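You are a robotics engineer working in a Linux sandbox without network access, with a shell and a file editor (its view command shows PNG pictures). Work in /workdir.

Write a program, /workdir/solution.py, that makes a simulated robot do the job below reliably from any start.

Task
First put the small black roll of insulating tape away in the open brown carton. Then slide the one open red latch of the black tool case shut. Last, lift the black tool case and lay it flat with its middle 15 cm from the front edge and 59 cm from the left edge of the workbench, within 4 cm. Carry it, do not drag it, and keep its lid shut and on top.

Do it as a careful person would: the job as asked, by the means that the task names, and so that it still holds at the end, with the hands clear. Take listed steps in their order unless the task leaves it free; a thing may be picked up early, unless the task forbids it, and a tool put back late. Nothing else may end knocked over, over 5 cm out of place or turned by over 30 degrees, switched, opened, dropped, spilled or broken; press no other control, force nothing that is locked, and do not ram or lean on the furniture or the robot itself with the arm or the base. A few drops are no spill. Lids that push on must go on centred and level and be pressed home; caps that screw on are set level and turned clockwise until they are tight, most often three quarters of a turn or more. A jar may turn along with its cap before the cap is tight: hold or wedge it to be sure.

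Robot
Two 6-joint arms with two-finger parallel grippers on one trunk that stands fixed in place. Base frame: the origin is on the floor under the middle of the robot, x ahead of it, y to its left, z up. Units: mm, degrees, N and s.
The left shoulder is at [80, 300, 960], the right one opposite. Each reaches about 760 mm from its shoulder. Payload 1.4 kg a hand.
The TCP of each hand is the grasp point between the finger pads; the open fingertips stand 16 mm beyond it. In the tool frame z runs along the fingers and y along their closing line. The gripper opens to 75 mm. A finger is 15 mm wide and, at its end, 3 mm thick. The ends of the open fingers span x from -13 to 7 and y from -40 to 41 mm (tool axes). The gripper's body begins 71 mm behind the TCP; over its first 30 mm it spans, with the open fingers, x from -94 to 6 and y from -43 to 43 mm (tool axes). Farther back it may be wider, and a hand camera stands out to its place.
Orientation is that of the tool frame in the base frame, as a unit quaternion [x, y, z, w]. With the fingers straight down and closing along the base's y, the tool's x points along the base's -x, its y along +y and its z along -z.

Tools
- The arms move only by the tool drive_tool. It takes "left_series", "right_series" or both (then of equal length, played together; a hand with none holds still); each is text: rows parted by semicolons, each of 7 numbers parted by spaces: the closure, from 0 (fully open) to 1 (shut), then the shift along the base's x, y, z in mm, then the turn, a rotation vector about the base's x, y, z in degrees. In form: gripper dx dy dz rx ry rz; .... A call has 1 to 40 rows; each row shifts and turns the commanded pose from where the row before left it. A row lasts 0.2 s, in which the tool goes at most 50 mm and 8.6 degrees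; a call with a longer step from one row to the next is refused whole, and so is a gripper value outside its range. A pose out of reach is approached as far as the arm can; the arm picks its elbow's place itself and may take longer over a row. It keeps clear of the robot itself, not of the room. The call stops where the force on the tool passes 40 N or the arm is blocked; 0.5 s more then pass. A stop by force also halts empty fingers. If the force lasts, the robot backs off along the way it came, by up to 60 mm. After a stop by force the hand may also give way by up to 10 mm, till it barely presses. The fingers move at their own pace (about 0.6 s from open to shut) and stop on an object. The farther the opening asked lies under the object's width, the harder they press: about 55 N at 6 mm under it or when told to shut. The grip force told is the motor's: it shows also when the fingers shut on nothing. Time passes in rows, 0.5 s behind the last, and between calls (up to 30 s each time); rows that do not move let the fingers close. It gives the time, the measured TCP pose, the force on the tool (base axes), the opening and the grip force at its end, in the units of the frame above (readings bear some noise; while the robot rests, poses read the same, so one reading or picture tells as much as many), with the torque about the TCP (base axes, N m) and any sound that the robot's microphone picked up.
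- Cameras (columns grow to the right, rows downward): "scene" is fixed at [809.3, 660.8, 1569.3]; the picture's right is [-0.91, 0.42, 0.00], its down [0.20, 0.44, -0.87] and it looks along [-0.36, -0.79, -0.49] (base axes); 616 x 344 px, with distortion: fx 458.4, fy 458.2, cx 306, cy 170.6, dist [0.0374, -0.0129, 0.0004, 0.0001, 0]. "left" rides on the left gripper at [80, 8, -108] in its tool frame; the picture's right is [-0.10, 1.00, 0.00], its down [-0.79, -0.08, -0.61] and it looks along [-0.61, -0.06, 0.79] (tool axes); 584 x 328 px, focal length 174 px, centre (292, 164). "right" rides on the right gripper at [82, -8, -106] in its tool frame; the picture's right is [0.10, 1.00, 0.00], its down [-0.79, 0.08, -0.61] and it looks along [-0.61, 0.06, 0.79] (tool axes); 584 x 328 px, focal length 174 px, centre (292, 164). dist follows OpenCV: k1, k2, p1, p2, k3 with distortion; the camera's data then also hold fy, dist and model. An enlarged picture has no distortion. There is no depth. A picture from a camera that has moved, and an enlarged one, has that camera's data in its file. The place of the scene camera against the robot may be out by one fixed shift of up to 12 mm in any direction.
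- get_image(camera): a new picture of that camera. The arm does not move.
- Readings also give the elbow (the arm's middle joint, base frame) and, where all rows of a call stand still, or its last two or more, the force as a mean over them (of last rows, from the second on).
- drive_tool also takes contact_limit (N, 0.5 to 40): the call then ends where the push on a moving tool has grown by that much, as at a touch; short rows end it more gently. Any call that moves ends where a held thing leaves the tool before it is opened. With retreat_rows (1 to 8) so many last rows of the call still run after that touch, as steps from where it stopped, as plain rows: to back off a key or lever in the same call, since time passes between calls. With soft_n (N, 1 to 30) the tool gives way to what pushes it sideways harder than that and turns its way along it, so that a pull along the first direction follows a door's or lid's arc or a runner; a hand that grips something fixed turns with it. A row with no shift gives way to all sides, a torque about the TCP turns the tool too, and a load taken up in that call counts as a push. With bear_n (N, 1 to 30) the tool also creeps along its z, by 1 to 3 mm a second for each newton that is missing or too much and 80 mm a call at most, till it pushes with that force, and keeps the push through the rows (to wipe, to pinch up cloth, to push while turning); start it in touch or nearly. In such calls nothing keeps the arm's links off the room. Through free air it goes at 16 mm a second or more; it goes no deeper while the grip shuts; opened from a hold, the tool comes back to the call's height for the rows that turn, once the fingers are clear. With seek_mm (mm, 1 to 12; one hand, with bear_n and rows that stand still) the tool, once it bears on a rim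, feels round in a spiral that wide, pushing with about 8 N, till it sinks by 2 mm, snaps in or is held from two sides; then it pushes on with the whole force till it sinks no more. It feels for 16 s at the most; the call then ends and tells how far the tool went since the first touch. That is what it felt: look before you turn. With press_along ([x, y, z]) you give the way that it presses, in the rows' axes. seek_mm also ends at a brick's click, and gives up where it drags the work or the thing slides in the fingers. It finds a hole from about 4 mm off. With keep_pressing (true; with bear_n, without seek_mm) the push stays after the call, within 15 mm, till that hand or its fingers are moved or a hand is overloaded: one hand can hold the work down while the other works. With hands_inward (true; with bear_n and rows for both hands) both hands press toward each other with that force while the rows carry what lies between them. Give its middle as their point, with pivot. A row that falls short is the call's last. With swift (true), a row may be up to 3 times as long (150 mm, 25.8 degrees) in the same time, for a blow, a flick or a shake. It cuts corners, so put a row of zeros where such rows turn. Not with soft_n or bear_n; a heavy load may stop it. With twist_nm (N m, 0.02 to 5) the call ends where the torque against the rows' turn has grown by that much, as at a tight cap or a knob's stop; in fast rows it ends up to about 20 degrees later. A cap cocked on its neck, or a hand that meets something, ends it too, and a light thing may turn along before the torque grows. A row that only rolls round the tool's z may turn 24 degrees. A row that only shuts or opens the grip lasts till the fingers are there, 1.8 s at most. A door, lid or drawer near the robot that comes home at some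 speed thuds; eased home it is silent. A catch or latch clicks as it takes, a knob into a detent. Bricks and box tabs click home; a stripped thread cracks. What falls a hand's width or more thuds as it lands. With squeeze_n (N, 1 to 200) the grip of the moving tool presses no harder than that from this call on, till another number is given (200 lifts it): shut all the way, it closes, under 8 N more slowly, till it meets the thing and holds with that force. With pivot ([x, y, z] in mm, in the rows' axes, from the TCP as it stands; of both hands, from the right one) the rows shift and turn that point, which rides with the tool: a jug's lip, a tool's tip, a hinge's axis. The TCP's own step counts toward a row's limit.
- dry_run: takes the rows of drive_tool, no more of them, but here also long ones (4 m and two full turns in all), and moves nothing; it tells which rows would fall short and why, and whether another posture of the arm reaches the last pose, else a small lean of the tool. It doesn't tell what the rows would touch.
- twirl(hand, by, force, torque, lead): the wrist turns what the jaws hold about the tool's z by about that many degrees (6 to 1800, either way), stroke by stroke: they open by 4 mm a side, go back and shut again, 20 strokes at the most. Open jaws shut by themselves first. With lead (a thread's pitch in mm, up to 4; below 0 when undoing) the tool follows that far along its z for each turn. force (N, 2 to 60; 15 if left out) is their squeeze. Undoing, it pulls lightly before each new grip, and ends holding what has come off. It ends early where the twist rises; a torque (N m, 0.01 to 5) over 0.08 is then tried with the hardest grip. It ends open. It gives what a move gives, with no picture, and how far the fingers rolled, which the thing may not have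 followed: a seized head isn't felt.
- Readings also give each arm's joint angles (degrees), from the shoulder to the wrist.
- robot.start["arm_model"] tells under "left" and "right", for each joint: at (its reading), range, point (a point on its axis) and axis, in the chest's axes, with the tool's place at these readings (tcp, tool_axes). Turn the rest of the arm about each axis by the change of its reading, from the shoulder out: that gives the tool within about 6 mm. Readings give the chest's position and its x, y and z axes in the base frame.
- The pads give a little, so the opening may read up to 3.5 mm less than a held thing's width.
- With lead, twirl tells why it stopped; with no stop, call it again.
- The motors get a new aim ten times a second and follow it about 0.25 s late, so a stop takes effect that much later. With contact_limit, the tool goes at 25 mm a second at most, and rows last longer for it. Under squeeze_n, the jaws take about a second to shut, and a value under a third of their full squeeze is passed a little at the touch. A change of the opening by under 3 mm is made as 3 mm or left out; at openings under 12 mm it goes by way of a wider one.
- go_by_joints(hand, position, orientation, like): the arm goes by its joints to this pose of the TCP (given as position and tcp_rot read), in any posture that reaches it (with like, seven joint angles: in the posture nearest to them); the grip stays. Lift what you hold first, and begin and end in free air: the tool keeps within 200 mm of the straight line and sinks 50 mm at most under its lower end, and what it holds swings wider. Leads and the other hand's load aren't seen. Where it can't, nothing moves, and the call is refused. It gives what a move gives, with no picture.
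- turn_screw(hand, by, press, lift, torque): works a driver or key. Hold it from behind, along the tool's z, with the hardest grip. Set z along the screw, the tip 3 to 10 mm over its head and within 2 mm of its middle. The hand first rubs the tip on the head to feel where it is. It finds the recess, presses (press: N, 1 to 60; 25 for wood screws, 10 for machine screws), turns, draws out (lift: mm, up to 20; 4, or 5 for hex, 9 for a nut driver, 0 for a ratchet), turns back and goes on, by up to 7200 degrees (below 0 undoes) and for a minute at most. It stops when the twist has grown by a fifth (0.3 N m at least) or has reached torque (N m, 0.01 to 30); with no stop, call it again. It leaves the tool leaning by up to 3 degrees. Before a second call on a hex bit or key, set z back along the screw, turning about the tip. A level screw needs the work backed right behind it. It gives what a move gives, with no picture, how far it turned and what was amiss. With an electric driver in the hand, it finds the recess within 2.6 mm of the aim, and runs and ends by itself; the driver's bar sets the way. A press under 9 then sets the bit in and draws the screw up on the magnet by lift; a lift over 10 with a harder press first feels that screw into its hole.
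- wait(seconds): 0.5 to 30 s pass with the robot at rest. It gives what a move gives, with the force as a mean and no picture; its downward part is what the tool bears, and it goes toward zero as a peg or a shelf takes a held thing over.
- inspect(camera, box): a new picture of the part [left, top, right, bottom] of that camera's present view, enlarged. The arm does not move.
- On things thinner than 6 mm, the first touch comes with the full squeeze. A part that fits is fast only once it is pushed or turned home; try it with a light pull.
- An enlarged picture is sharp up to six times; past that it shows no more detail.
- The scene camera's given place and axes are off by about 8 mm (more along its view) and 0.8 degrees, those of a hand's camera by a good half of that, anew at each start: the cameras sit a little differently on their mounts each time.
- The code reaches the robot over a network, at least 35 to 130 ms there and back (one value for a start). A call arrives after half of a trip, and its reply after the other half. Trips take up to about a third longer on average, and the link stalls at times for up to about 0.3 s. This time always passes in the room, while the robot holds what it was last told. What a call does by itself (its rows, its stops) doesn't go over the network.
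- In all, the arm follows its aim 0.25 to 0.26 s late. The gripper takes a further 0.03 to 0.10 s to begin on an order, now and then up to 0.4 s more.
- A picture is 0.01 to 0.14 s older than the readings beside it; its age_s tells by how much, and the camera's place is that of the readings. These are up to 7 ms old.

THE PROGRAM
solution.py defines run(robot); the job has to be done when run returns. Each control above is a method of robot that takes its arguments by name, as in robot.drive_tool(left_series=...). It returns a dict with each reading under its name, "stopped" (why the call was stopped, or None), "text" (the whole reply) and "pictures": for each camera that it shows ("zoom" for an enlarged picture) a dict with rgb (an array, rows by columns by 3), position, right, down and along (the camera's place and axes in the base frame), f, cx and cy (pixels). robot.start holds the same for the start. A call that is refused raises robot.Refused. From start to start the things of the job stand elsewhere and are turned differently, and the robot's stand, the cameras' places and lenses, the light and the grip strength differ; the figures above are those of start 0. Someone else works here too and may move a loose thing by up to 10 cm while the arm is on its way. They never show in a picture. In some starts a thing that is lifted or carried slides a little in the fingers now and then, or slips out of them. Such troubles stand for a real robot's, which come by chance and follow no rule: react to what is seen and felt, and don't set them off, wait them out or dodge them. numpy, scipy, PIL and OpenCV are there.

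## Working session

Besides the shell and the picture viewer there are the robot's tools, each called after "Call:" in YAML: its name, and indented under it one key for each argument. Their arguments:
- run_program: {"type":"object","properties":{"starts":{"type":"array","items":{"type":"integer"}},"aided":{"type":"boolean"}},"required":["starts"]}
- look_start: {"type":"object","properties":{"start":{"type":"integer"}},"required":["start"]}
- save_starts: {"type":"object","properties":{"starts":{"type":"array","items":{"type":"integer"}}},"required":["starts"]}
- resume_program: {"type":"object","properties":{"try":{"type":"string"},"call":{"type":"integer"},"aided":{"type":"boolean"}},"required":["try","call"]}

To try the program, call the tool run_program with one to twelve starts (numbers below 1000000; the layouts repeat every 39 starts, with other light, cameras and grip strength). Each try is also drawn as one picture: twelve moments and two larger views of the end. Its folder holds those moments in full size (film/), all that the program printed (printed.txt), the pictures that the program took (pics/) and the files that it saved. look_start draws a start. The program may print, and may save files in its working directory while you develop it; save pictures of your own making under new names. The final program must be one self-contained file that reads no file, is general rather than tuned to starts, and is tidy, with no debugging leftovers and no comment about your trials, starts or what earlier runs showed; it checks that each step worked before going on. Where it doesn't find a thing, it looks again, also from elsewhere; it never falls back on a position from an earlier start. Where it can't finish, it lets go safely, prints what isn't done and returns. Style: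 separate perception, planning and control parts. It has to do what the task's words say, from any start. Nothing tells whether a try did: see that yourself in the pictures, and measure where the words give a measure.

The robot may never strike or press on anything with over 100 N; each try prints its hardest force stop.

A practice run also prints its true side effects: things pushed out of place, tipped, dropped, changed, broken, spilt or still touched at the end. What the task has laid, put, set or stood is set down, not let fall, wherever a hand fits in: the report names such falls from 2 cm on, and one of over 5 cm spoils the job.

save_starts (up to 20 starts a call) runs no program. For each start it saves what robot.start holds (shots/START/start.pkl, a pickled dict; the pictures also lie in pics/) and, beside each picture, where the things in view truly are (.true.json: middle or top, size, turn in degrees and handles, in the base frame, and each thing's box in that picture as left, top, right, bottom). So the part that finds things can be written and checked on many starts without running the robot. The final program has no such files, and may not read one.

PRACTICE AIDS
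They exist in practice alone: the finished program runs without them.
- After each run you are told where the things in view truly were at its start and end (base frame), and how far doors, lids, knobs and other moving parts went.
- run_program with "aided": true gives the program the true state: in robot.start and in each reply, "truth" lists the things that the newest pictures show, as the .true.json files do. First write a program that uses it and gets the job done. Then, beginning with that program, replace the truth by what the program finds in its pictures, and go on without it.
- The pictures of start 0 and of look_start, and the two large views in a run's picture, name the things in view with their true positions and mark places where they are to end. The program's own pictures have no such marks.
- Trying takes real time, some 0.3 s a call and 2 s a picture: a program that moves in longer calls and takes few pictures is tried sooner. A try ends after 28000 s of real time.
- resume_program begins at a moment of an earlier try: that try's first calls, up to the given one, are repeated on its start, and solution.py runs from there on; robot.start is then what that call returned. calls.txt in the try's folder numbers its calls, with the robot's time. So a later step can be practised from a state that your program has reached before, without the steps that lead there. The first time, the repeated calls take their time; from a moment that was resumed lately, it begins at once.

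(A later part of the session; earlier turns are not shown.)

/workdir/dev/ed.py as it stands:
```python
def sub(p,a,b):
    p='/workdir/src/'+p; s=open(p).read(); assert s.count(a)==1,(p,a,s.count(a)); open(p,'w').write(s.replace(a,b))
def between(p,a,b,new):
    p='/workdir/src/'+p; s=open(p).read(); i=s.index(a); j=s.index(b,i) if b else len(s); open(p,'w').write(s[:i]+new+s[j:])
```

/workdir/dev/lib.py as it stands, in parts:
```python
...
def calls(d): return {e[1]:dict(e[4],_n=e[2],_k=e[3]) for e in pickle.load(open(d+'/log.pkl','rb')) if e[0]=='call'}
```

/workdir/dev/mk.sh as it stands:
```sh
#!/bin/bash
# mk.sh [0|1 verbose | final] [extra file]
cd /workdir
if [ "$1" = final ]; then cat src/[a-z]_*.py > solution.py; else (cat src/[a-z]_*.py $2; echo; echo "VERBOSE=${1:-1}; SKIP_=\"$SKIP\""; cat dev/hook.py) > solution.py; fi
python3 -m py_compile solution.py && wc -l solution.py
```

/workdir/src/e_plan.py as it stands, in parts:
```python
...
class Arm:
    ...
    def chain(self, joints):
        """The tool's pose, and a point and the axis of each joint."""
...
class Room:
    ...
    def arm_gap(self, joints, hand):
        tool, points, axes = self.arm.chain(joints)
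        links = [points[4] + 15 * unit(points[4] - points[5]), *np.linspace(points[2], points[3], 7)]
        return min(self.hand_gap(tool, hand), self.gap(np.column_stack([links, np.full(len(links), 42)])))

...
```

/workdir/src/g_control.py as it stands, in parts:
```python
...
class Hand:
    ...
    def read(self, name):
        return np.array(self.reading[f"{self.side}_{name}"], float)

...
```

Call:
run_program:
  starts: [108,110,111,113,116,115,112,145]
  aided: false

```text
start 108: the program ran to its end; ended at 345 s after 131 calls; force stops 0; side effects: none; picture: runs/053_start108/film.png
truly, at the start (base frame, mm): insulating tape roll middle [670.0, -420.0, 984.0], turned -90.0 degrees; small carton middle [435.0, -19.0, 934.0], turned 119.0 degrees; left case latch middle [561.0, -258.0, 938.0], slid to 26.0 (shut 0.0, open 26.0); tool case middle [663.0, -385.0, 919.0], turned -90.0 degrees; workbench top top [680.0, -660.0, 900.0], turned -90.0 degrees; cable scrap middle [622.0, 471.0, 904.0], turned -50.0 degrees; back carton flap middle [379.0, -50.0, 1001.0], turned to -0.0 degrees (shut -100.0, open 104.0); brass spacer middle [442.0, 9.0, 914.0], turned 159.0 degrees; side carton flap middle [412.0, 22.0, 986.0], turned to 0.0 degrees (shut -130.0, open 80.0); brass spacer middle [436.0, -21.0, 914.0], turned 139.0 degrees; right case latch middle [548.0, -489.0, 938.0], slid to 0.0 (shut 0.0, open 26.0); brass spacer middle [465.0, -31.0, 914.0], turned 119.0 degrees; cable scrap middle [683.0, 490.0, 904.0], turned -90.0 degrees; tool case lid middle [665.0, -385.0, 962.0], turned to -0.0 degrees (shut 0.0, open 175.0); wired control panel middle [696.0, -83.0, 922.0], turned -90.0 degrees; flux pen middle [641.0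, -601.0, 910.0], turned 138.0 degrees
truly, at the end (base frame, mm): insulating tape roll middle [455.0, -11.0, 932.0], turned 36.0 degrees; small carton middle [435.0, -19.0, 934.0], turned 119.0 degrees; left case latch middle [386.0, -281.0, 938.0], slid to 0.0 (shut 0.0, open 26.0); tool case middle [502.0, -384.0, 919.0], turned -89.0 degrees; workbench top top [680.0, -660.0, 900.0], turned -90.0 degrees; tool case lid middle [504.0, -384.0, 962.0], turned to -0.0 degrees (shut 0.0, open 175.0); right case latch middle [389.0, -489.0, 938.0], slid to 0.0 (shut 0.0, open 26.0); cable scrap middle [622.0, 471.0, 904.0], turned -50.0 degrees; side carton flap middle [412.0, 22.0, 986.0], turned to 0.0 degrees (shut -130.0, open 80.0); cable scrap middle [683.0, 490.0, 904.0], turned -90.0 degrees; back carton flap middle [379.0, -50.0, 1001.0], turned to -0.0 degrees (shut -100.0, open 104.0); flux pen middle [641.0, -601.0, 910.0], turned 138.0 degrees; flux pen cap middle [636.0, -633.0, 910.0], turned 99.0 degrees
truly, parts that move: left case latch slides from 0 (shut) to 26 (open) mm: 26 at the start, -0 to 26 on the way, 0 at the end; back carton flap turns from -100 (shut) to 104 (open) degrees: -0 at the start, -0 to -0 on the way, -0 at the end; side carton flap turns from -130 (shut) to 80 (open) degrees: 0 at the start, 0 to 0 on the way, 0 at the end; right case latch slides from 0 (shut) to 26 (open) mm: 0 at the start, 0 to 0 on the way, 0 at the end; tool case lid turns from 0 (shut) to 175 (open) degrees: -0 at the start, -0 to -0 on the way, -0 at the end; lamp lower arm turns from -3 (shut) to 45 (open) degrees: -0 at the start, -0 to -0 on the way, -0 at the end; lamp swivel turns from -100 (shut) to 5 (open) degrees: -0 at the start, -0 to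 -0 on the way, -0 at the end; lamp upper arm turns from -30 (shut) to 50 (open) degrees: -0 at the start, -0 to -0 on the way, -0 at the end
 #94 heard click
Done.

start 110: the program ran to its end; ended at 342 s after 126 calls; force stops 0; side effects: none; picture: runs/053_start110/film.png
truly, at the start (base frame, mm): insulating tape roll middle [670.0, -420.0, 984.0], turned -90.0 degrees; small carton middle [394.0, -148.0, 934.0], turned 85.0 degrees; left case latch middle [561.0, -258.0, 938.0], slid to 26.0 (shut 0.0, open 26.0); tool case middle [663.0, -385.0, 919.0], turned -90.0 degrees; workbench top top [680.0, -660.0, 900.0], turned -90.0 degrees; brass spacer middle [412.0, -175.0, 914.0], turned 85.0 degrees; brass spacer middle [394.0, -150.0, 914.0], turned 105.0 degrees; back carton flap middle [330.0, -143.0, 1001.0], turned to -0.0 degrees (shut -100.0, open 104.0); side carton flap middle [398.0, -101.0, 986.0], turned to 0.0 degrees (shut -130.0, open 80.0); cable scrap middle [622.0, 471.0, 904.0], turned -50.0 degrees; right case latch middle [548.0, -489.0, 938.0], slid to 0.0 (shut 0.0, open 26.0); cable scrap middle [683.0, 490.0, 904.0], turned -90.0 degrees; tool case lid middle [665.0, -385.0, 962.0], turned to -0.0 degrees (shut 0.0, open 175.0); wired control panel middle [696.0, -83.0, 922.0], turned -90.0 degrees; flux pen middle [641.0, -601.0, 910.0], turned 138.0 degrees
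truly, at the end (base frame, mm): insulating tape roll middle [414.0, -151.0, 932.0], turned 4.0 degrees; small carton middle [394.0, -148.0, 934.0], turned 85.0 degrees; left case latch middle [375.0, -279.0, 938.0], slid to 0.0 (shut 0.0, open 26.0); tool case middle [495.0, -377.0, 919.0], turned -87.0 degrees; workbench top top [680.0, -660.0, 900.0], turned -90.0 degrees; tool case lid middle [497.0, -377.0, 962.0], turned to -0.0 degrees (shut 0.0, open 175.0); right case latch middle [386.0, -488.0, 938.0], slid to 0.0 (shut 0.0, open 26.0); back carton flap middle [330.0, -143.0, 1001.0], turned to -0.0 degrees (shut -100.0, open 104.0); cable scrap middle [622.0, 471.0, 904.0], turned -50.0 degrees; side carton flap middle [398.0, -101.0, 986.0], turned to 0.0 degrees (shut -130.0, open 80.0); flux pen middle [641.0, -601.0, 910.0], turned 138.0 degrees; flux pen cap middle [636.0, -633.0, 910.0], turned 99.0 degrees
truly, parts that move: left case latch slides from 0 (shut) to 26 (open) mm: 26 at the start, -0 to 26 on the way, 0 at the end; back carton flap turns from -100 (shut) to 104 (open) degrees: -0 at the start, -0 to -0 on the way, -0 at the end; side carton flap turns from -130 (shut) to 80 (open) degrees: 0 at the start, 0 to 0 on the way, 0 at the end; right case latch slides from 0 (shut) to 26 (open) mm: 0 at the start, 0 to 0 on the way, 0 at the end; tool case lid turns from 0 (shut) to 175 (open) degrees: -0 at the start, -0 to 0.3 on the way, -0 at the end; lamp lower arm turns from -3 (shut) to 45 (open) degrees: -0 at the start, -0 to -0 on the way, -0 at the end; lamp swivel turns from -100 (shut) to 5 (open) degrees: -0 at the start, -0 to -0 on the way, -0 at the end; lamp upper arm turns from -30 (shut) to 50 (open) degrees: -0 at the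 start, -0 to -0 on the way, -0 at the end
 #84 heard click
Setback: the case sags in the fingers.
Done.

start 111: the program ran to its end; ended at 374 s after 155 calls; force stops 0; side effects: none; picture: runs/053_start111/film.png
truly, at the start (base frame, mm): insulating tape roll middle [720.0, -370.0, 984.0], turned -90.0 degrees; small carton middle [475.0, -68.0, 934.0], turned 67.0 degrees; left case latch middle [611.0, -208.0, 938.0], slid to 26.0 (shut 0.0, open 26.0); tool case middle [713.0, -335.0, 919.0], turned -90.0 degrees; workbench top top [730.0, -610.0, 900.0], turned -90.0 degrees; brass spacer middle [474.0, -70.0, 914.0], turned 87.0 degrees; back carton flap middle [415.0, -43.0, 1001.0], turned to -0.0 degrees (shut -100.0, open 104.0); brass spacer middle [502.0, -56.0, 914.0], turned 107.0 degrees; right case latch middle [598.0, -439.0, 938.0], slid to 0.0 (shut 0.0, open 26.0); side carton flap middle [493.0, -25.0, 986.0], turned to 0.0 degrees (shut -130.0, open 80.0); cable scrap middle [672.0, 521.0, 904.0], turned -50.0 degrees; cable scrap middle [733.0, 540.0, 904.0], turned -90.0 degrees; tool case lid middle [715.0, -335.0, 962.0], turned to -0.0 degrees (shut 0.0, open 175.0)
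truly, at the end (base frame, mm): insulating tape roll middle [490.0, -80.0, 932.0], turned -23.0 degrees; small carton middle [475.0, -68.0, 934.0], turned 67.0 degrees; left case latch middle [430.0, -240.0, 938.0], slid to 0.0 (shut 0.0, open 26.0); tool case middle [546.0, -343.0, 919.0], turned -89.0 degrees; workbench top top [730.0, -610.0, 900.0], turned -90.0 degrees; right case latch middle [433.0, -449.0, 938.0], slid to -0.0 (shut 0.0, open 26.0); tool case lid middle [548.0, -343.0, 962.0], turned to -0.0 degrees (shut 0.0, open 175.0); back carton flap middle [415.0, -43.0, 1001.0], turned to -0.0 degrees (shut -100.0, open 104.0); cable scrap middle [672.0, 521.0, 904.0], turned -50.0 degrees; side carton flap middle [493.0, -25.0, 986.0], turned to 0.0 degrees (shut -130.0, open 80.0); cable scrap middle [733.0, 540.0, 904.0], turned -90.0 degrees; flux pen middle [691.0, -551.0, 910.0], turned 138.0 degrees; flux pen cap middle [686.0, -583.0, 910.0], turned 99.0 degrees
truly, parts that move: left case latch slides from 0 (shut) to 26 (open) mm: 26 at the start, -0 to 26 on the way, 0 at the end; back carton flap turns from -100 (shut) to 104 (open) degrees: -0 at the start, -0 to -0 on the way, -0 at the end; right case latch slides from 0 (shut) to 26 (open) mm: 0 at the start, 0 to 0 on the way, -0 at the end; side carton flap turns from -130 (shut) to 80 (open) degrees: 0 at the start, 0 to 0 on the way, 0 at the end; tool case lid turns from 0 (shut) to 175 (open) degrees: -0 at the start, -0 to -0 on the way, -0 at the end; lamp upper arm turns from -30 (shut) to 50 (open) degrees: -0 at the start, -0 to -0 on the way, -0 at the end; lamp lower arm turns from -3 (shut) to 45 (open) degrees: -0 at the start, -0 to -0 on the way, -0 at the end; lamp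 swivel turns from -100 (shut) to 5 (open) degrees: -0 at the start, -0 to -0 on the way, -0 at the end
 #109 heard click
Done.

start 113: the program ran to its end; ended at 335 s after 134 calls; force stops 0; side effects: none; picture: runs/053_start113/film.png
truly, at the start (base frame, mm): insulating tape roll middle [670.0, -420.0, 984.0], turned -90.0 degrees; small carton middle [420.0, -92.0, 934.0], turned -152.0 degrees; left case latch middle [561.0, -258.0, 938.0], slid to 26.0 (shut 0.0, open 26.0); tool case middle [663.0, -385.0, 919.0], turned -90.0 degrees; workbench top top [680.0, -660.0, 900.0], turned -90.0 degrees; side carton flap middle [379.0, -114.0, 986.0], turned to 0.0 degrees (shut -130.0, open 80.0); brass spacer middle [392.0, -84.0, 914.0], turned -112.0 degrees; back carton flap middle [450.0, -149.0, 1001.0], turned to -0.0 degrees (shut -100.0, open 104.0); brass spacer middle [422.0, -91.0, 914.0], turned -132.0 degrees; cable scrap middle [622.0, 471.0, 904.0], turned -50.0 degrees; right case latch middle [548.0, -489.0, 938.0], slid to 0.0 (shut 0.0, open 26.0); cable scrap middle [683.0, 490.0, 904.0], turned -90.0 degrees; tool case lid middle [665.0, -385.0, 962.0], turned to -0.0 degrees (shut 0.0, open 175.0); wired control panel middle [696.0, -83.0, 922.0], turned -90.0 degrees; flux pen middle [641.0, -601.0, 910.0], turned 138.0 degrees
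truly, at the end (base frame, mm): insulating tape roll middle [416.0, -77.0, 932.0], turned -59.0 degrees; small carton middle [420.0, -92.0, 934.0], turned -152.0 degrees; left case latch middle [370.0, -282.0, 938.0], slid to 0.0 (shut 0.0, open 26.0); tool case middle [489.0, -381.0, 919.0], turned -87.0 degrees; workbench top top [680.0, -660.0, 900.0], turned -90.0 degrees; tool case lid middle [491.0, -381.0, 962.0], turned to -0.0 degrees (shut 0.0, open 175.0); right case latch middle [379.0, -490.0, 938.0], slid to 0.0 (shut 0.0, open 26.0); back carton flap middle [450.0, -149.0, 1001.0], turned to -0.0 degrees (shut -100.0, open 104.0); cable scrap middle [622.0, 471.0, 904.0], turned -50.0 degrees; side carton flap middle [379.0, -114.0, 986.0], turned to 0.0 degrees (shut -130.0, open 80.0); cable scrap middle [683.0, 490.0, 904.0], turned -90.0 degrees; flux pen middle [641.0, -601.0, 910.0], turned 138.0 degrees
truly, parts that move: left case latch slides from 0 (shut) to 26 (open) mm: 26 at the start, -0 to 26 on the way, 0 at the end; side carton flap turns from -130 (shut) to 80 (open) degrees: 0 at the start, 0 to 0 on the way, 0 at the end; back carton flap turns from -100 (shut) to 104 (open) degrees: -0 at the start, -0 to -0 on the way, -0 at the end; right case latch slides from 0 (shut) to 26 (open) mm: 0 at the start, 0 to 0 on the way, 0 at the end; tool case lid turns from 0 (shut) to 175 (open) degrees: -0 at the start, -0 to -0 on the way, -0 at the end; lamp upper arm turns from -30 (shut) to 50 (open) degrees: -0 at the start, -0 to -0 on the way, -0 at the end; lamp lower arm turns from -3 (shut) to 45 (open) degrees: -0 at the start, -0 to -0 on the way, -0 at the end; lamp swivel turns from -100 (shut) to 5 (open) degrees: -0 at the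 start, -0 to -0 on the way, -0 at the end
 #90 heard click
Done.

start 116: the program ran to its end; ended at 481 s after 205 calls; force stops 0; side effects: none; picture: runs/053_start116/film.png
truly, at the start (base frame, mm): insulating tape roll middle [720.0, -370.0, 984.0], turned -90.0 degrees; small carton middle [474.0, 68.0, 934.0], turned 117.0 degrees; left case latch middle [611.0, -208.0, 938.0], slid to 26.0 (shut 0.0, open 26.0); tool case middle [713.0, -335.0, 919.0], turned -90.0 degrees; workbench top top [730.0, -610.0, 900.0], turned -90.0 degrees; side carton flap middle [453.0, 110.0, 986.0], turned to 0.0 degrees (shut -130.0, open 80.0); brass spacer middle [482.0, 96.0, 914.0], turned 157.0 degrees; back carton flap middle [417.0, 39.0, 1001.0], turned to -0.0 degrees (shut -100.0, open 104.0); right case latch middle [598.0, -439.0, 938.0], slid to 0.0 (shut 0.0, open 26.0); cable scrap middle [672.0, 521.0, 904.0], turned -50.0 degrees; cable scrap middle [733.0, 540.0, 904.0], turned -90.0 degrees; tool case lid middle [715.0, -335.0, 962.0], turned to -0.0 degrees (shut 0.0, open 175.0)
truly, at the end (base frame, mm): insulating tape roll middle [489.0, 73.0, 932.0], turned -23.0 degrees; small carton middle [474.0, 68.0, 934.0], turned 117.0 degrees; left case latch middle [432.0, -226.0, 938.0], slid to 0.0 (shut 0.0, open 26.0); tool case middle [548.0, -328.0, 919.0], turned -89.0 degrees; workbench top top [730.0, -610.0, 900.0], turned -90.0 degrees; side carton flap middle [453.0, 110.0, 986.0], turned to 0.0 degrees (shut -130.0, open 80.0); right case latch middle [436.0, -435.0, 938.0], slid to 0.0 (shut 0.0, open 26.0); tool case lid middle [550.0, -328.0, 962.0], turned to -0.0 degrees (shut 0.0, open 175.0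); back carton flap middle [417.0, 39.0, 1001.0], turned to -0.0 degrees (shut -100.0, open 104.0); cable scrap middle [672.0, 521.0, 904.0], turned -50.0 degrees; cable scrap middle [733.0, 540.0, 904.0], turned -90.0 degrees; flux pen middle [691.0, -551.0, 910.0], turned 138.0 degrees
truly, parts that move: left case latch slides from 0 (shut) to 26 (open) mm: 26 at the start, -0 to 26 on the way, 0 at the end; side carton flap turns from -130 (shut) to 80 (open) degrees: 0 at the start, 0 to 0 on the way, 0 at the end; back carton flap turns from -100 (shut) to 104 (open) degrees: -0 at the start, -0 to -0 on the way, -0 at the end; right case latch slides from 0 (shut) to 26 (open) mm: 0 at the start, 0 to 0 on the way, 0 at the end; tool case lid turns from 0 (shut) to 175 (open) degrees: -0 at the start, -0 to 0.2 on the way, -0 at the end; lamp upper arm turns from -30 (shut) to 50 (open) degrees: -0 at the start, -0 to -0 on the way, -0 at the end; lamp lower arm turns from -3 (shut) to 45 (open) degrees: -0 at the start, -0 to -0 on the way, -0 at the end; lamp swivel turns from -100 (shut) to 5 (open) degrees: -0 at the start, -0 to -0 on the way, -0 at the end
 #89 out of reach [0.2, 0.4, -1.8]
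 #114 heard click
Setback: the case sags in the fingers.
Setback: the case sags in the fingers.
Done.

start 115: the program ran to its end; ended at 374 s after 157 calls; force stops 0; side effects: none; picture: runs/053_start115/film.png
truly, at the start (base frame, mm): insulating tape roll middle [670.0, -420.0, 984.0], turned -90.0 degrees; small carton middle [432.0, -164.0, 934.0], turned 175.0 degrees; left case latch middle [561.0, -258.0, 938.0], slid to 26.0 (shut 0.0, open 26.0); tool case middle [663.0, -385.0, 919.0], turned -90.0 degrees; workbench top top [680.0, -660.0, 900.0], turned -90.0 degrees; back carton flap middle [426.0, -228.0, 1001.0], turned to -0.0 degrees (shut -100.0, open 104.0); side carton flap middle [385.0, -160.0, 986.0], turned to 0.0 degrees (shut -130.0, open 80.0); cable scrap middle [622.0, 471.0, 904.0], turned -50.0 degrees; right case latch middle [548.0, -489.0, 938.0], slid to 0.0 (shut 0.0, open 26.0); cable scrap middle [683.0, 490.0, 904.0], turned -90.0 degrees; tool case lid middle [665.0, -385.0, 962.0], turned to -0.0 degrees (shut 0.0, open 175.0); wired control panel middle [696.0, -83.0, 922.0], turned -90.0 degrees; flux pen middle [641.0, -601.0, 910.0], turned 138.0 degrees
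truly, at the end (base frame, mm): insulating tape roll middle [435.0, -146.0, 932.0], turned -107.0 degrees; small carton middle [432.0, -164.0, 934.0], turned 175.0 degrees; left case latch middle [363.0, -306.0, 938.0], slid to 0.0 (shut 0.0, open 26.0); tool case middle [490.0, -395.0, 919.0], turned -83.0 degrees; workbench top top [680.0, -660.0, 900.0], turned -90.0 degrees; back carton flap middle [427.0, -226.0, 1002.0], turned to 3.4 degrees (shut -100.0, open 104.0); tool case lid middle [492.0, -395.0, 962.0], turned to -0.0 degrees (shut 0.0, open 175.0); right case latch middle [390.0, -513.0, 938.0], slid to 0.0 (shut 0.0, open 26.0); side carton flap middle [385.0, -160.0, 986.0], turned to 0.0 degrees (shut -130.0, open 80.0); cable scrap middle [622.0, 471.0, 904.0], turned -50.0 degrees; brass spacer middle [434.0, -164.0, 914.0], turned -165.0 degrees; cable scrap middle [683.0, 490.0, 904.0], turned -90.0 degrees; flux pen middle [641.0, -601.0, 910.0], turned 138.0 degrees
truly, parts that move: left case latch slides from 0 (shut) to 26 (open) mm: 26 at the start, -0 to 26 on the way, 0 at the end; back carton flap turns from -100 (shut) to 104 (open) degrees: -0 at the start, -0 to 3.4 on the way, 3.4 at the end; side carton flap turns from -130 (shut) to 80 (open) degrees: 0 at the start, 0 to 0 on the way, 0 at the end; right case latch slides from 0 (shut) to 26 (open) mm: 0 at the start, 0 to 0 on the way, 0 at the end; tool case lid turns from 0 (shut) to 175 (open) degrees: -0 at the start, -0 to -0 on the way, -0 at the end; lamp upper arm turns from -30 (shut) to 50 (open) degrees: -0 at the start, -0 to -0 on the way, -0 at the end; lamp lower arm turns from -3 (shut) to 45 (open) degrees: -0 at the start, -0 to -0 on the way, -0 at the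 end; lamp swivel turns from -100 (shut) to 5 (open) degrees: -0 at the start, -0 to -0 on the way, -0 at the end
Setback: the tape is not where it was.
 #119 heard click
Done.

start 112: the program ran to its end; ended at 386 s after 149 calls; force stops 0; side effects: none; picture: runs/053_start112/film.png
truly, at the start (base frame, mm): insulating tape roll middle [670.0, -420.0, 984.0], turned -90.0 degrees; small carton middle [435.0, -149.0, 934.0], turned 113.0 degrees; left case latch middle [561.0, -258.0, 938.0], slid to 26.0 (shut 0.0, open 26.0); tool case middle [663.0, -385.0, 919.0], turned -90.0 degrees; workbench top top [680.0, -660.0, 900.0], turned -90.0 degrees; back carton flap middle [376.0, -174.0, 1001.0], turned to -0.0 degrees (shut -100.0, open 104.0); brass spacer middle [436.0, -151.0, 914.0], turned 133.0 degrees; brass spacer middle [463.0, -164.0, 914.0], turned 113.0 degrees; brass spacer middle [445.0, -122.0, 914.0], turned 153.0 degrees; side carton flap middle [417.0, -106.0, 986.0], turned to 0.0 degrees (shut -130.0, open 80.0); cable scrap middle [622.0, 471.0, 904.0], turned -50.0 degrees; right case latch middle [548.0, -489.0, 938.0], slid to 0.0 (shut 0.0, open 26.0); cable scrap middle [683.0, 490.0, 904.0], turned -90.0 degrees; tool case lid middle [665.0, -385.0, 962.0], turned to -0.0 degrees (shut 0.0, open 175.0); wired control panel middle [696.0, -83.0, 922.0], turned -90.0 degrees; flux pen middle [641.0, -601.0, 910.0], turned 138.0 degrees
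truly, at the end (base frame, mm): insulating tape roll middle [455.0, -142.0, 932.0], turned 178.0 degrees; small carton middle [435.0, -149.0, 934.0], turned 113.0 degrees; left case latch middle [366.0, -301.0, 938.0], slid to 0.0 (shut 0.0, open 26.0); tool case middle [493.0, -389.0, 919.0], turned -82.0 degrees; workbench top top [680.0, -660.0, 900.0], turned -90.0 degrees; tool case lid middle [495.0, -389.0, 962.0], turned to -0.0 degrees (shut 0.0, open 175.0); right case latch middle [394.0, -507.0, 938.0], slid to 0.0 (shut 0.0, open 26.0); back carton flap middle [376.0, -174.0, 1001.0], turned to -0.0 degrees (shut -100.0, open 104.0); cable scrap middle [622.0, 471.0, 904.0], turned -50.0 degrees; side carton flap middle [417.0, -106.0, 986.0], turned to 0.0 degrees (shut -130.0, open 80.0); brass spacer middle [463.0, -164.0, 914.0], turned 113.0 degrees; cable scrap middle [683.0, 490.0, 904.0], turned -90.0 degrees; flux pen middle [641.0, -601.0, 910.0], turned 138.0 degrees; flux pen cap middle [636.0, -633.0, 910.0], turned 99.0 degrees
truly, parts that move: left case latch slides from 0 (shut) to 26 (open) mm: 26 at the start, -0 to 26 on the way, 0 at the end; back carton flap turns from -100 (shut) to 104 (open) degrees: -0 at the start, -0 to -0 on the way, -0 at the end; side carton flap turns from -130 (shut) to 80 (open) degrees: 0 at the start, 0 to 0 on the way, 0 at the end; right case latch slides from 0 (shut) to 26 (open) mm: 0 at the start, 0 to 0 on the way, 0 at the end; tool case lid turns from 0 (shut) to 175 (open) degrees: -0 at the start, -0 to -0 on the way, -0 at the end; lamp lower arm turns from -3 (shut) to 45 (open) degrees: -0 at the start, -0 to -0 on the way, -0 at the end; lamp swivel turns from -100 (shut) to 5 (open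) degrees: -0 at the start, -0 to -0 on the way, -0 at the end; lamp upper arm turns from -30 (shut) to 50 (open) degrees: -0 at the start, -0 to -0 on the way, -0 at the end
Setback: the tape is not where it was.
 #112 heard click
Done.

start 145: the program ran to its end; ended at 372 s after 151 calls; force stops 0; side effects: none; picture: runs/053_start145/film.png
truly, at the start (base frame, mm): insulating tape roll middle [720.0, -370.0, 984.0], turned -90.0 degrees; small carton middle [476.0, -100.0, 934.0], turned 40.0 degrees; left case latch middle [611.0, -208.0, 938.0], slid to 26.0 (shut 0.0, open 26.0); tool case middle [713.0, -335.0, 919.0], turned -90.0 degrees; workbench top top [730.0, -610.0, 900.0], turned -90.0 degrees; brass spacer middle [505.0, -102.0, 914.0], turned 80.0 degrees; back carton flap middle [434.0, -51.0, 1001.0], turned to -0.0 degrees (shut -100.0, open 104.0); side carton flap middle [512.0, -70.0, 986.0], turned to 0.0 degrees (shut -130.0, open 80.0); right case latch middle [598.0, -439.0, 938.0], slid to 0.0 (shut 0.0, open 26.0); cable scrap middle [672.0, 521.0, 904.0], turned -50.0 degrees; cable scrap middle [733.0, 540.0, 904.0], turned -90.0 degrees; tool case lid middle [715.0, -335.0, 962.0], turned to -0.0 degrees (shut 0.0, open 175.0)
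truly, at the end (base frame, mm): insulating tape roll middle [487.0, -116.0, 932.0], turned -46.0 degrees; small carton middle [476.0, -100.0, 934.0], turned 40.0 degrees; left case latch middle [433.0, -250.0, 938.0], slid to 0.0 (shut 0.0, open 26.0); tool case middle [548.0, -355.0, 919.0], turned -90.0 degrees; workbench top top [730.0, -610.0, 900.0], turned -90.0 degrees; right case latch middle [433.0, -459.0, 938.0], slid to 0.0 (shut 0.0, open 26.0); tool case lid middle [550.0, -355.0, 962.0], turned to -0.0 degrees (shut 0.0, open 175.0); back carton flap middle [434.0, -51.0, 1001.0], turned to -0.0 degrees (shut -100.0, open 104.0); side carton flap middle [512.0, -70.0, 986.0], turned to 0.0 degrees (shut -130.0, open 80.0); brass spacer middle [505.0, -102.0, 914.0], turned 80.0 degrees; cable scrap middle [672.0, 521.0, 904.0], turned -50.0 degrees; cable scrap middle [733.0, 540.0, 904.0], turned -90.0 degrees; flux pen middle [691.0, -551.0, 910.0], turned 138.0 degrees; flux pen cap middle [686.0, -583.0, 910.0], turned 99.0 degrees
truly, parts that move: left case latch slides from 0 (shut) to 26 (open) mm: 26 at the start, -0 to 26 on the way, 0 at the end; back carton flap turns from -100 (shut) to 104 (open) degrees: -0 at the start, -0 to -0 on the way, -0 at the end; side carton flap turns from -130 (shut) to 80 (open) degrees: 0 at the start, 0 to 0 on the way, 0 at the end; right case latch slides from 0 (shut) to 26 (open) mm: 0 at the start, 0 to 0 on the way, 0 at the end; tool case lid turns from 0 (shut) to 175 (open) degrees: -0 at the start, -0 to -0 on the way, -0 at the end; lamp upper arm turns from -30 (shut) to 50 (open) degrees: -0 at the start, -0 to -0 on the way, -0 at the end; lamp lower arm turns from -3 (shut) to 45 (open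) degrees: -0 at the start, -0 to -0 on the way, -0 at the end; lamp swivel turns from -100 (shut) to 5 (open) degrees: -0 at the start, -0 to -0 on the way, -0 at the end
 #106 heard click
Done.
```

```bash
cd /workdir && cat src/[a-z]_*.py > /tmp/final.py && python3 - <<'EOF'
import ast,re,collections
s=open('/tmp/final.py').read()
for i,l in enumerate(s.split('\n'),1):
    if len(l)>120: print('long',i,len(l),l[:60])
    if l.rstrip()!=l: print('trail',i)
t=ast.parse(s)
loads=collections.Counter(); defs=[]
for n in ast.walk(t):
    if isinstance(n,ast.Name) and isinstance(n.ctx,ast.Load): loads[n.id]+=1
    elif isinstance(n,ast.Attribute) and isinstance(n.ctx,ast.Load): loads[n.attr]+=1
    if isinstance(n,(ast.FunctionDef,ast.ClassDef)): defs.append((n.name,n.lineno))
    elif isinstance(n,ast.Name) and isinstance(n.ctx,ast.Store): defs.append((n.id,n.lineno))
    elif isinstance(n,ast.Attribute) and isinstance(n.ctx,ast.Store): defs.append((n.attr,n.lineno))
    elif isinstance(n,ast.alias): defs.append((n.asname or n.name,n.lineno))
print('unused',[(a,b) for a,b in defs if not loads[a] and a!='_'])
for f in ast.walk(t):
    if isinstance(f,ast.FunctionDef):
        ld={n.id for n in ast.walk(f) if isinstance(n,ast.Name) and isinstance(n.ctx,ast.Load)}
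        st={n.id for n in ast.walk(f) if isinstance(n,ast.Name) and isinstance(n.ctx,ast.Store)}|{a.arg for a in f.args.args}
        u=st-ld-{'_','self'}
        if u: print(f.name,f.lineno,u)
top=collections.Counter([n.name for n in t.body if isinstance(n,(ast.FunctionDef,ast.ClassDef))])
print([k for k,v in top.items() if v>1])
print(re.findall(r'.*(?:start \d|trial|debug|truth|TODO|earlier run).*',s))
EOF
sed -n 110,190p src/d_cameras.py
```

```text
unused [('__matmul__', 76)]
shape 447 {'_eye'}
arm_gap 898 {'axes'}
[]
['            trials = values[:, None] + step * rng.standard_normal((len(values), 16, 7))', '            trials[:, 0] = values', '            scores = self.scores(trials.reshape(-1, 7), blur * self.scale).reshape(len(values), -1)', '            values = trials[np.arange(len(values)), scores.argmax(axis=1)]', '            trial = Stowing(stowing.side, np.clip(stowing.values + change, low, high))', '            if (value := worth(trial)) > best:', '                best, stowing = value, trial']
            for level in (CASE_HALF[2], -CASE_HALF[2])]


def search(camera, kind, places, guesses_at, spread, tries, sure):
    """Look closely at one place after the other, till a sighting is sure. Gives the best one, or None."""
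    best = None
    for place in places:
        found = find(camera.view_of(kind, place, spread[0]), kind, guesses_at(place), spread, tries)
        if found and (best is None or found.match > best.match):
            best = found
        if best and best.match > sure:
            break
    return best


def search_corner(view, around):
    guesses = [sighting(around + vec(x, y, 0)) for x, y in product(range(-80, 81, 40), range(-75, 76, 50))]
    return find(view, BENCH_CORNER, guesses, (22, 4, 0.3, 1.5), 400)


def search_case(camera, corner, first_places):
    grid = [corner + vec(x, y, CASE_HALF[2]) for y in (-600, -750, -450, -900) for x in (300, 180)]
    return search(camera, CASE, first_places + grid, lambda place: [sighting(place, yaw) for yaw in (0, -25, 25)],
                  (45, 4, 8, 0.3), 6000, 0.3)


def search_tape(camera, around, case_height):
    grid = [around + vec(x, y, 0) for x, y in product((0, -170, 170), repeat=2)]
    return search(camera, replace(TAPE, least_match=0.35), grid, lambda place: tape_guesses(place, case_height),
                  (70, 3, 0, 0.3), 15000, 0.45)


def search_carton(camera, corner, spread):
    view = camera.view()
    places = [place for place in brown_patches(view, corner[2] + 50)
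              if -60 < place[0] - corner[0] < 660 and place[1] < corner[1] + 60]
    return find_carton_at(view, places, corner[2], spread)


def tape_lies_in(view, carton):
    """Whether a tape's worth of something that is not brown shows through the carton's opening."""
    pose = view.seen_pose(carton.values)
    points = np.array(list(product(range(-40, 41, 2), range(-44, 45, 2), [35.0])))
    points = points[first_hit(carton_panels(), pose.local(view.camera.p), points) > 1]
    if not len(points):
        return False
    dark = ((view.brownness() < 0.2) * view.clear).astype(np.float32)
    dark = cv2.erode(dark, np.ones((3, 3)))
    return 4 * view.read(dark, view.project(pose.apply(points))).sum() > 200


def latch_slide(eye, case, side):
    """How far the latch stands open, and its sighting; None where it is not seen."""
    middle, way, _ = latch_track(side)
    guesses = [sighting(case.pose.apply(middle + slide * way), case.yaw, case.lean) for slide in (0, 13, 26)]
    kind = replace(LATCHES[side], least_match=0.25)
    latch = find(eye.view_of(kind, guesses[1].p, 12), kind, guesses, (4, 2, 0, 0.2), 500)
    return latch and ((case.pose.local(latch.p) - middle) @ way, latch)


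def sag_of_held_case(before, after, case, handle):
    """How far the case's hinge has sunk against the hand between two of its views, judged by the lid's edges."""
    edges = before.field(EDGE, 2)
    pixels = np.argwhere(np.linalg.norm(edges, axis=2) > 0.25)[::3, ::-1]
    lid = case.pose.local(before.on_level(pixels, case.p[2] + CASE_HALF[2]))
    keep = (np.abs(lid[:, :2] - vec(15, 45)) < vec(105, 100)).all(axis=1)
    lid, edges = lid[keep], edges[pixels[keep, 1], pixels[keep, 0]]
    carried = after.camera @ before.camera.inverse() @ case.pose

    def likeness(way):
        swing, drop = way
        moved = (lid - handle) @ turn(swing * Y).T + handle - drop * Z
        return (edges * after.read(after.field(EDGE, 2), after.project(carried.apply(moved)))).sum()

    swing, drop = max(product(np.arange(-6, 15, 0.5), range(-4, 26)), key=likeness)
    if likeness((swing, drop)) < 0.4 * (edges ** 2).sum():
        return np.inf
    return drop + (CASE_HALF[0] - handle[0]) * np.sin(np.radians(max(swing, 0)))
```

```bash
cd /workdir && cat > /tmp/q9.py <<'EOF'
exec(open('/workdir/dev/lib.py').read())
import os
for d in sorted(glob.glob('/workdir/runs/04[45]_start*')):
    if 'sags' not in open(d+'/printed.txt').read() and 'left the f' not in open(d+'/printed.txt').read(): continue
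    C=calls(d); out=[]; 
    for i,c in C.items():
        if 'right_gripper_width' in c: w=c['right_gripper_width']; 
        if 'right_series' in c['_k']: cl=float(c['_k']['right_series'].split()[0])
        t=[t for t in c.get('truth',[]) if t['name']=='tool case']
        if c['_n']=='get_image' and t and i>60 and cl==1 and (17<w<24 or w<1):
            t=t[0]; out.append('%d:x%.0f z%.0f f%.0f t%d'%(i,t['centre'][0],t['centre'][2],t['foot_top_z'][0]-900,t['tilt']))
    print(d[-8:],' | '.join(out))
EOF
python3 /tmp/q9.py
```

```text
_start46 104:x609 z920 f-1 t1 | 107:x612 z940 f13 t2 | 109:x583 z951 f22 t3 | 111:x546 z952 f18 t5 | 130:x537 z920 f-1 t1 | 133:x535 z935 f9 t2 | 135:x512 z963 f30 t4 | 137:x507 z957 f26 t3 | 139:x477 z957 f28 t3 | 141:x442 z957 f27 t3
_start73 104:x662 z921 f-1 t1 | 107:x677 z925 f-2 t3 | 125:x679 z920 f-1 t1 | 128:x681 z933 f6 t2 | 130:x685 z938 f9 t3 | 132:x649 z958 f30 t3 | 146:x634 z921 f-2 t1 | 149:x635 z942 f14 t3 | 166:x627 z920 f-2 t1 | 169:x632 z946 f19 t3 | 171:x600 z949 f22 t2 | 192:x609 z921 f-1 t1 | 195:x610 z939 f13 t2 | 197:x581 z952 f18 t5 | 199:x534 z955 f21 t4 | 201:x497 z953 f20 t4
_start75 141:x661 z920 f-2 t1 | 144:x669 z928 f-2 t4 | 164:x672 z920 f-2 t1 | 167:x675 z937 f10 t2 | 169:x643 z956 f29 t2 | 171:x600 z956 f30 t2 | 173:x565 z957 f30 t2 | 175:x526 z957 f31 t2 | 177:x492 z957 f30 t3
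_start78 108:x662 z921 f-2 t1 | 111:x662 z936 f7 t4 | 113:x633 z940 f11 t4 | 115:x594 z952 f20 t4 | 117:x558 z952 f21 t4 | 119:x523 z940 f-2 t7 | 138:x516 z920 f-1 t1 | 141:x517 z937 f12 t2 | 143:x498 z956 f25 t3 | 145:x491 z953 f24 t3
```

```bash
cd /workdir && python3 - <<'EOF'
exec(open('dev/ed.py').read())
sub('e_plan.py','        tool, points, axes = self.arm.chain(joints)\n        links','        tool, points, _ = self.arm.chain(joints)\n        links')
import re
for f in ('b_engine.py','e_plan.py'):
    p='/workdir/src/'+f; s=open(p).read()
    s=re.sub(r'\btrials\b','variants',s); s=re.sub(r'\btrial\b','variant',s); open(p,'w').write(s)
EOF
grep -n '#\|"""' src/b_engine.py src/c_shapes.py | cut -d: -f3- | grep -v '^# ====' | cut -c1-150; dev/mk.sh final; awk 'length>120' solution.py; python3 -c "
import importlib.util
s=importlib.util.spec_from_file_location('s','/workdir/solution.py'); m=importlib.util.module_from_spec(s); s.loader.exec_module(m); print('ok')"
```

```text
# Perception: pictures, and fitting a known shape to them
SPOT, STEP, LINE = 0, 1, 2      # how often a cue's direction goes round when its mark is turned once
    """A picture with its camera. Its cues are fields of 2-vectors that marks of a shape are matched to."""
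        self.pivot = self.camera.p if pivot is None else pivot      # its errors of direction turn about this
        """Origins and axes at which things appear, for rows of a Sighting's values."""
        """Leave out what lies behind these convex sets of points."""
    """Points of a shape, in its own frame, at which a cue is expected to run along the tangents."""
        """For a step cue: the same marks, with the cue's value higher on that side of them."""
    """One set of marks for each cue and weight."""
    """A level thing as a camera finds it: x, y, z, yaw, and the rotation vector of the camera's error."""
        """What the hand that saw this has to read in order to truly stand at the pose."""
    """Fits a shape to one view. A shape is a function from the eye's place in its frame to its marks."""
        """The marks as seen with these values; those that come out short in the picture count less."""
        """Pixels and unit normals (as complex numbers) of the marks, for many placings at once."""
        """The best of many random placings, each improved by ever smaller random steps."""
        """Least squares on the distances from the marks to their cues across them, within so many pixels."""
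        """The mean response of the marks that are in sight; less where over half of them are not."""
    """Sightings of the shape near the guesses, the best first."""
# Perception: the shapes of the things
# The tool case: origin at its middle, x from the handle to the hinge.
    """Middle of the shut latch's face, the way it opens and the face's normal; side is 1 (left) or -1."""
    """The outline of a latch: origin at the middle of its face, axes as the case's."""
# The gripper, in the tool frame. A finger is a wedge with a straight edge on the camera's side.
    """The straight face's outer and inner edge and the slanted edge, each from the tip back."""
    """Convex parts of the gripper that hide things from its camera."""
# The carton: origin at the middle of its foot. Each panel is a corner and the two edges from it.
    """How far each ray from the eye goes until it meets a panel, as a share of the way to its point."""
    """The share that the carton's silhouette and the brown patch under it have in common."""
    """Places of the carton-sized brown patches, taken at that height; the largest first."""
# The tape: origin at its middle.
# The workbench: origin at the front left corner of its top. A light band runs round its dark mat.
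1715 solution.py
ok
```

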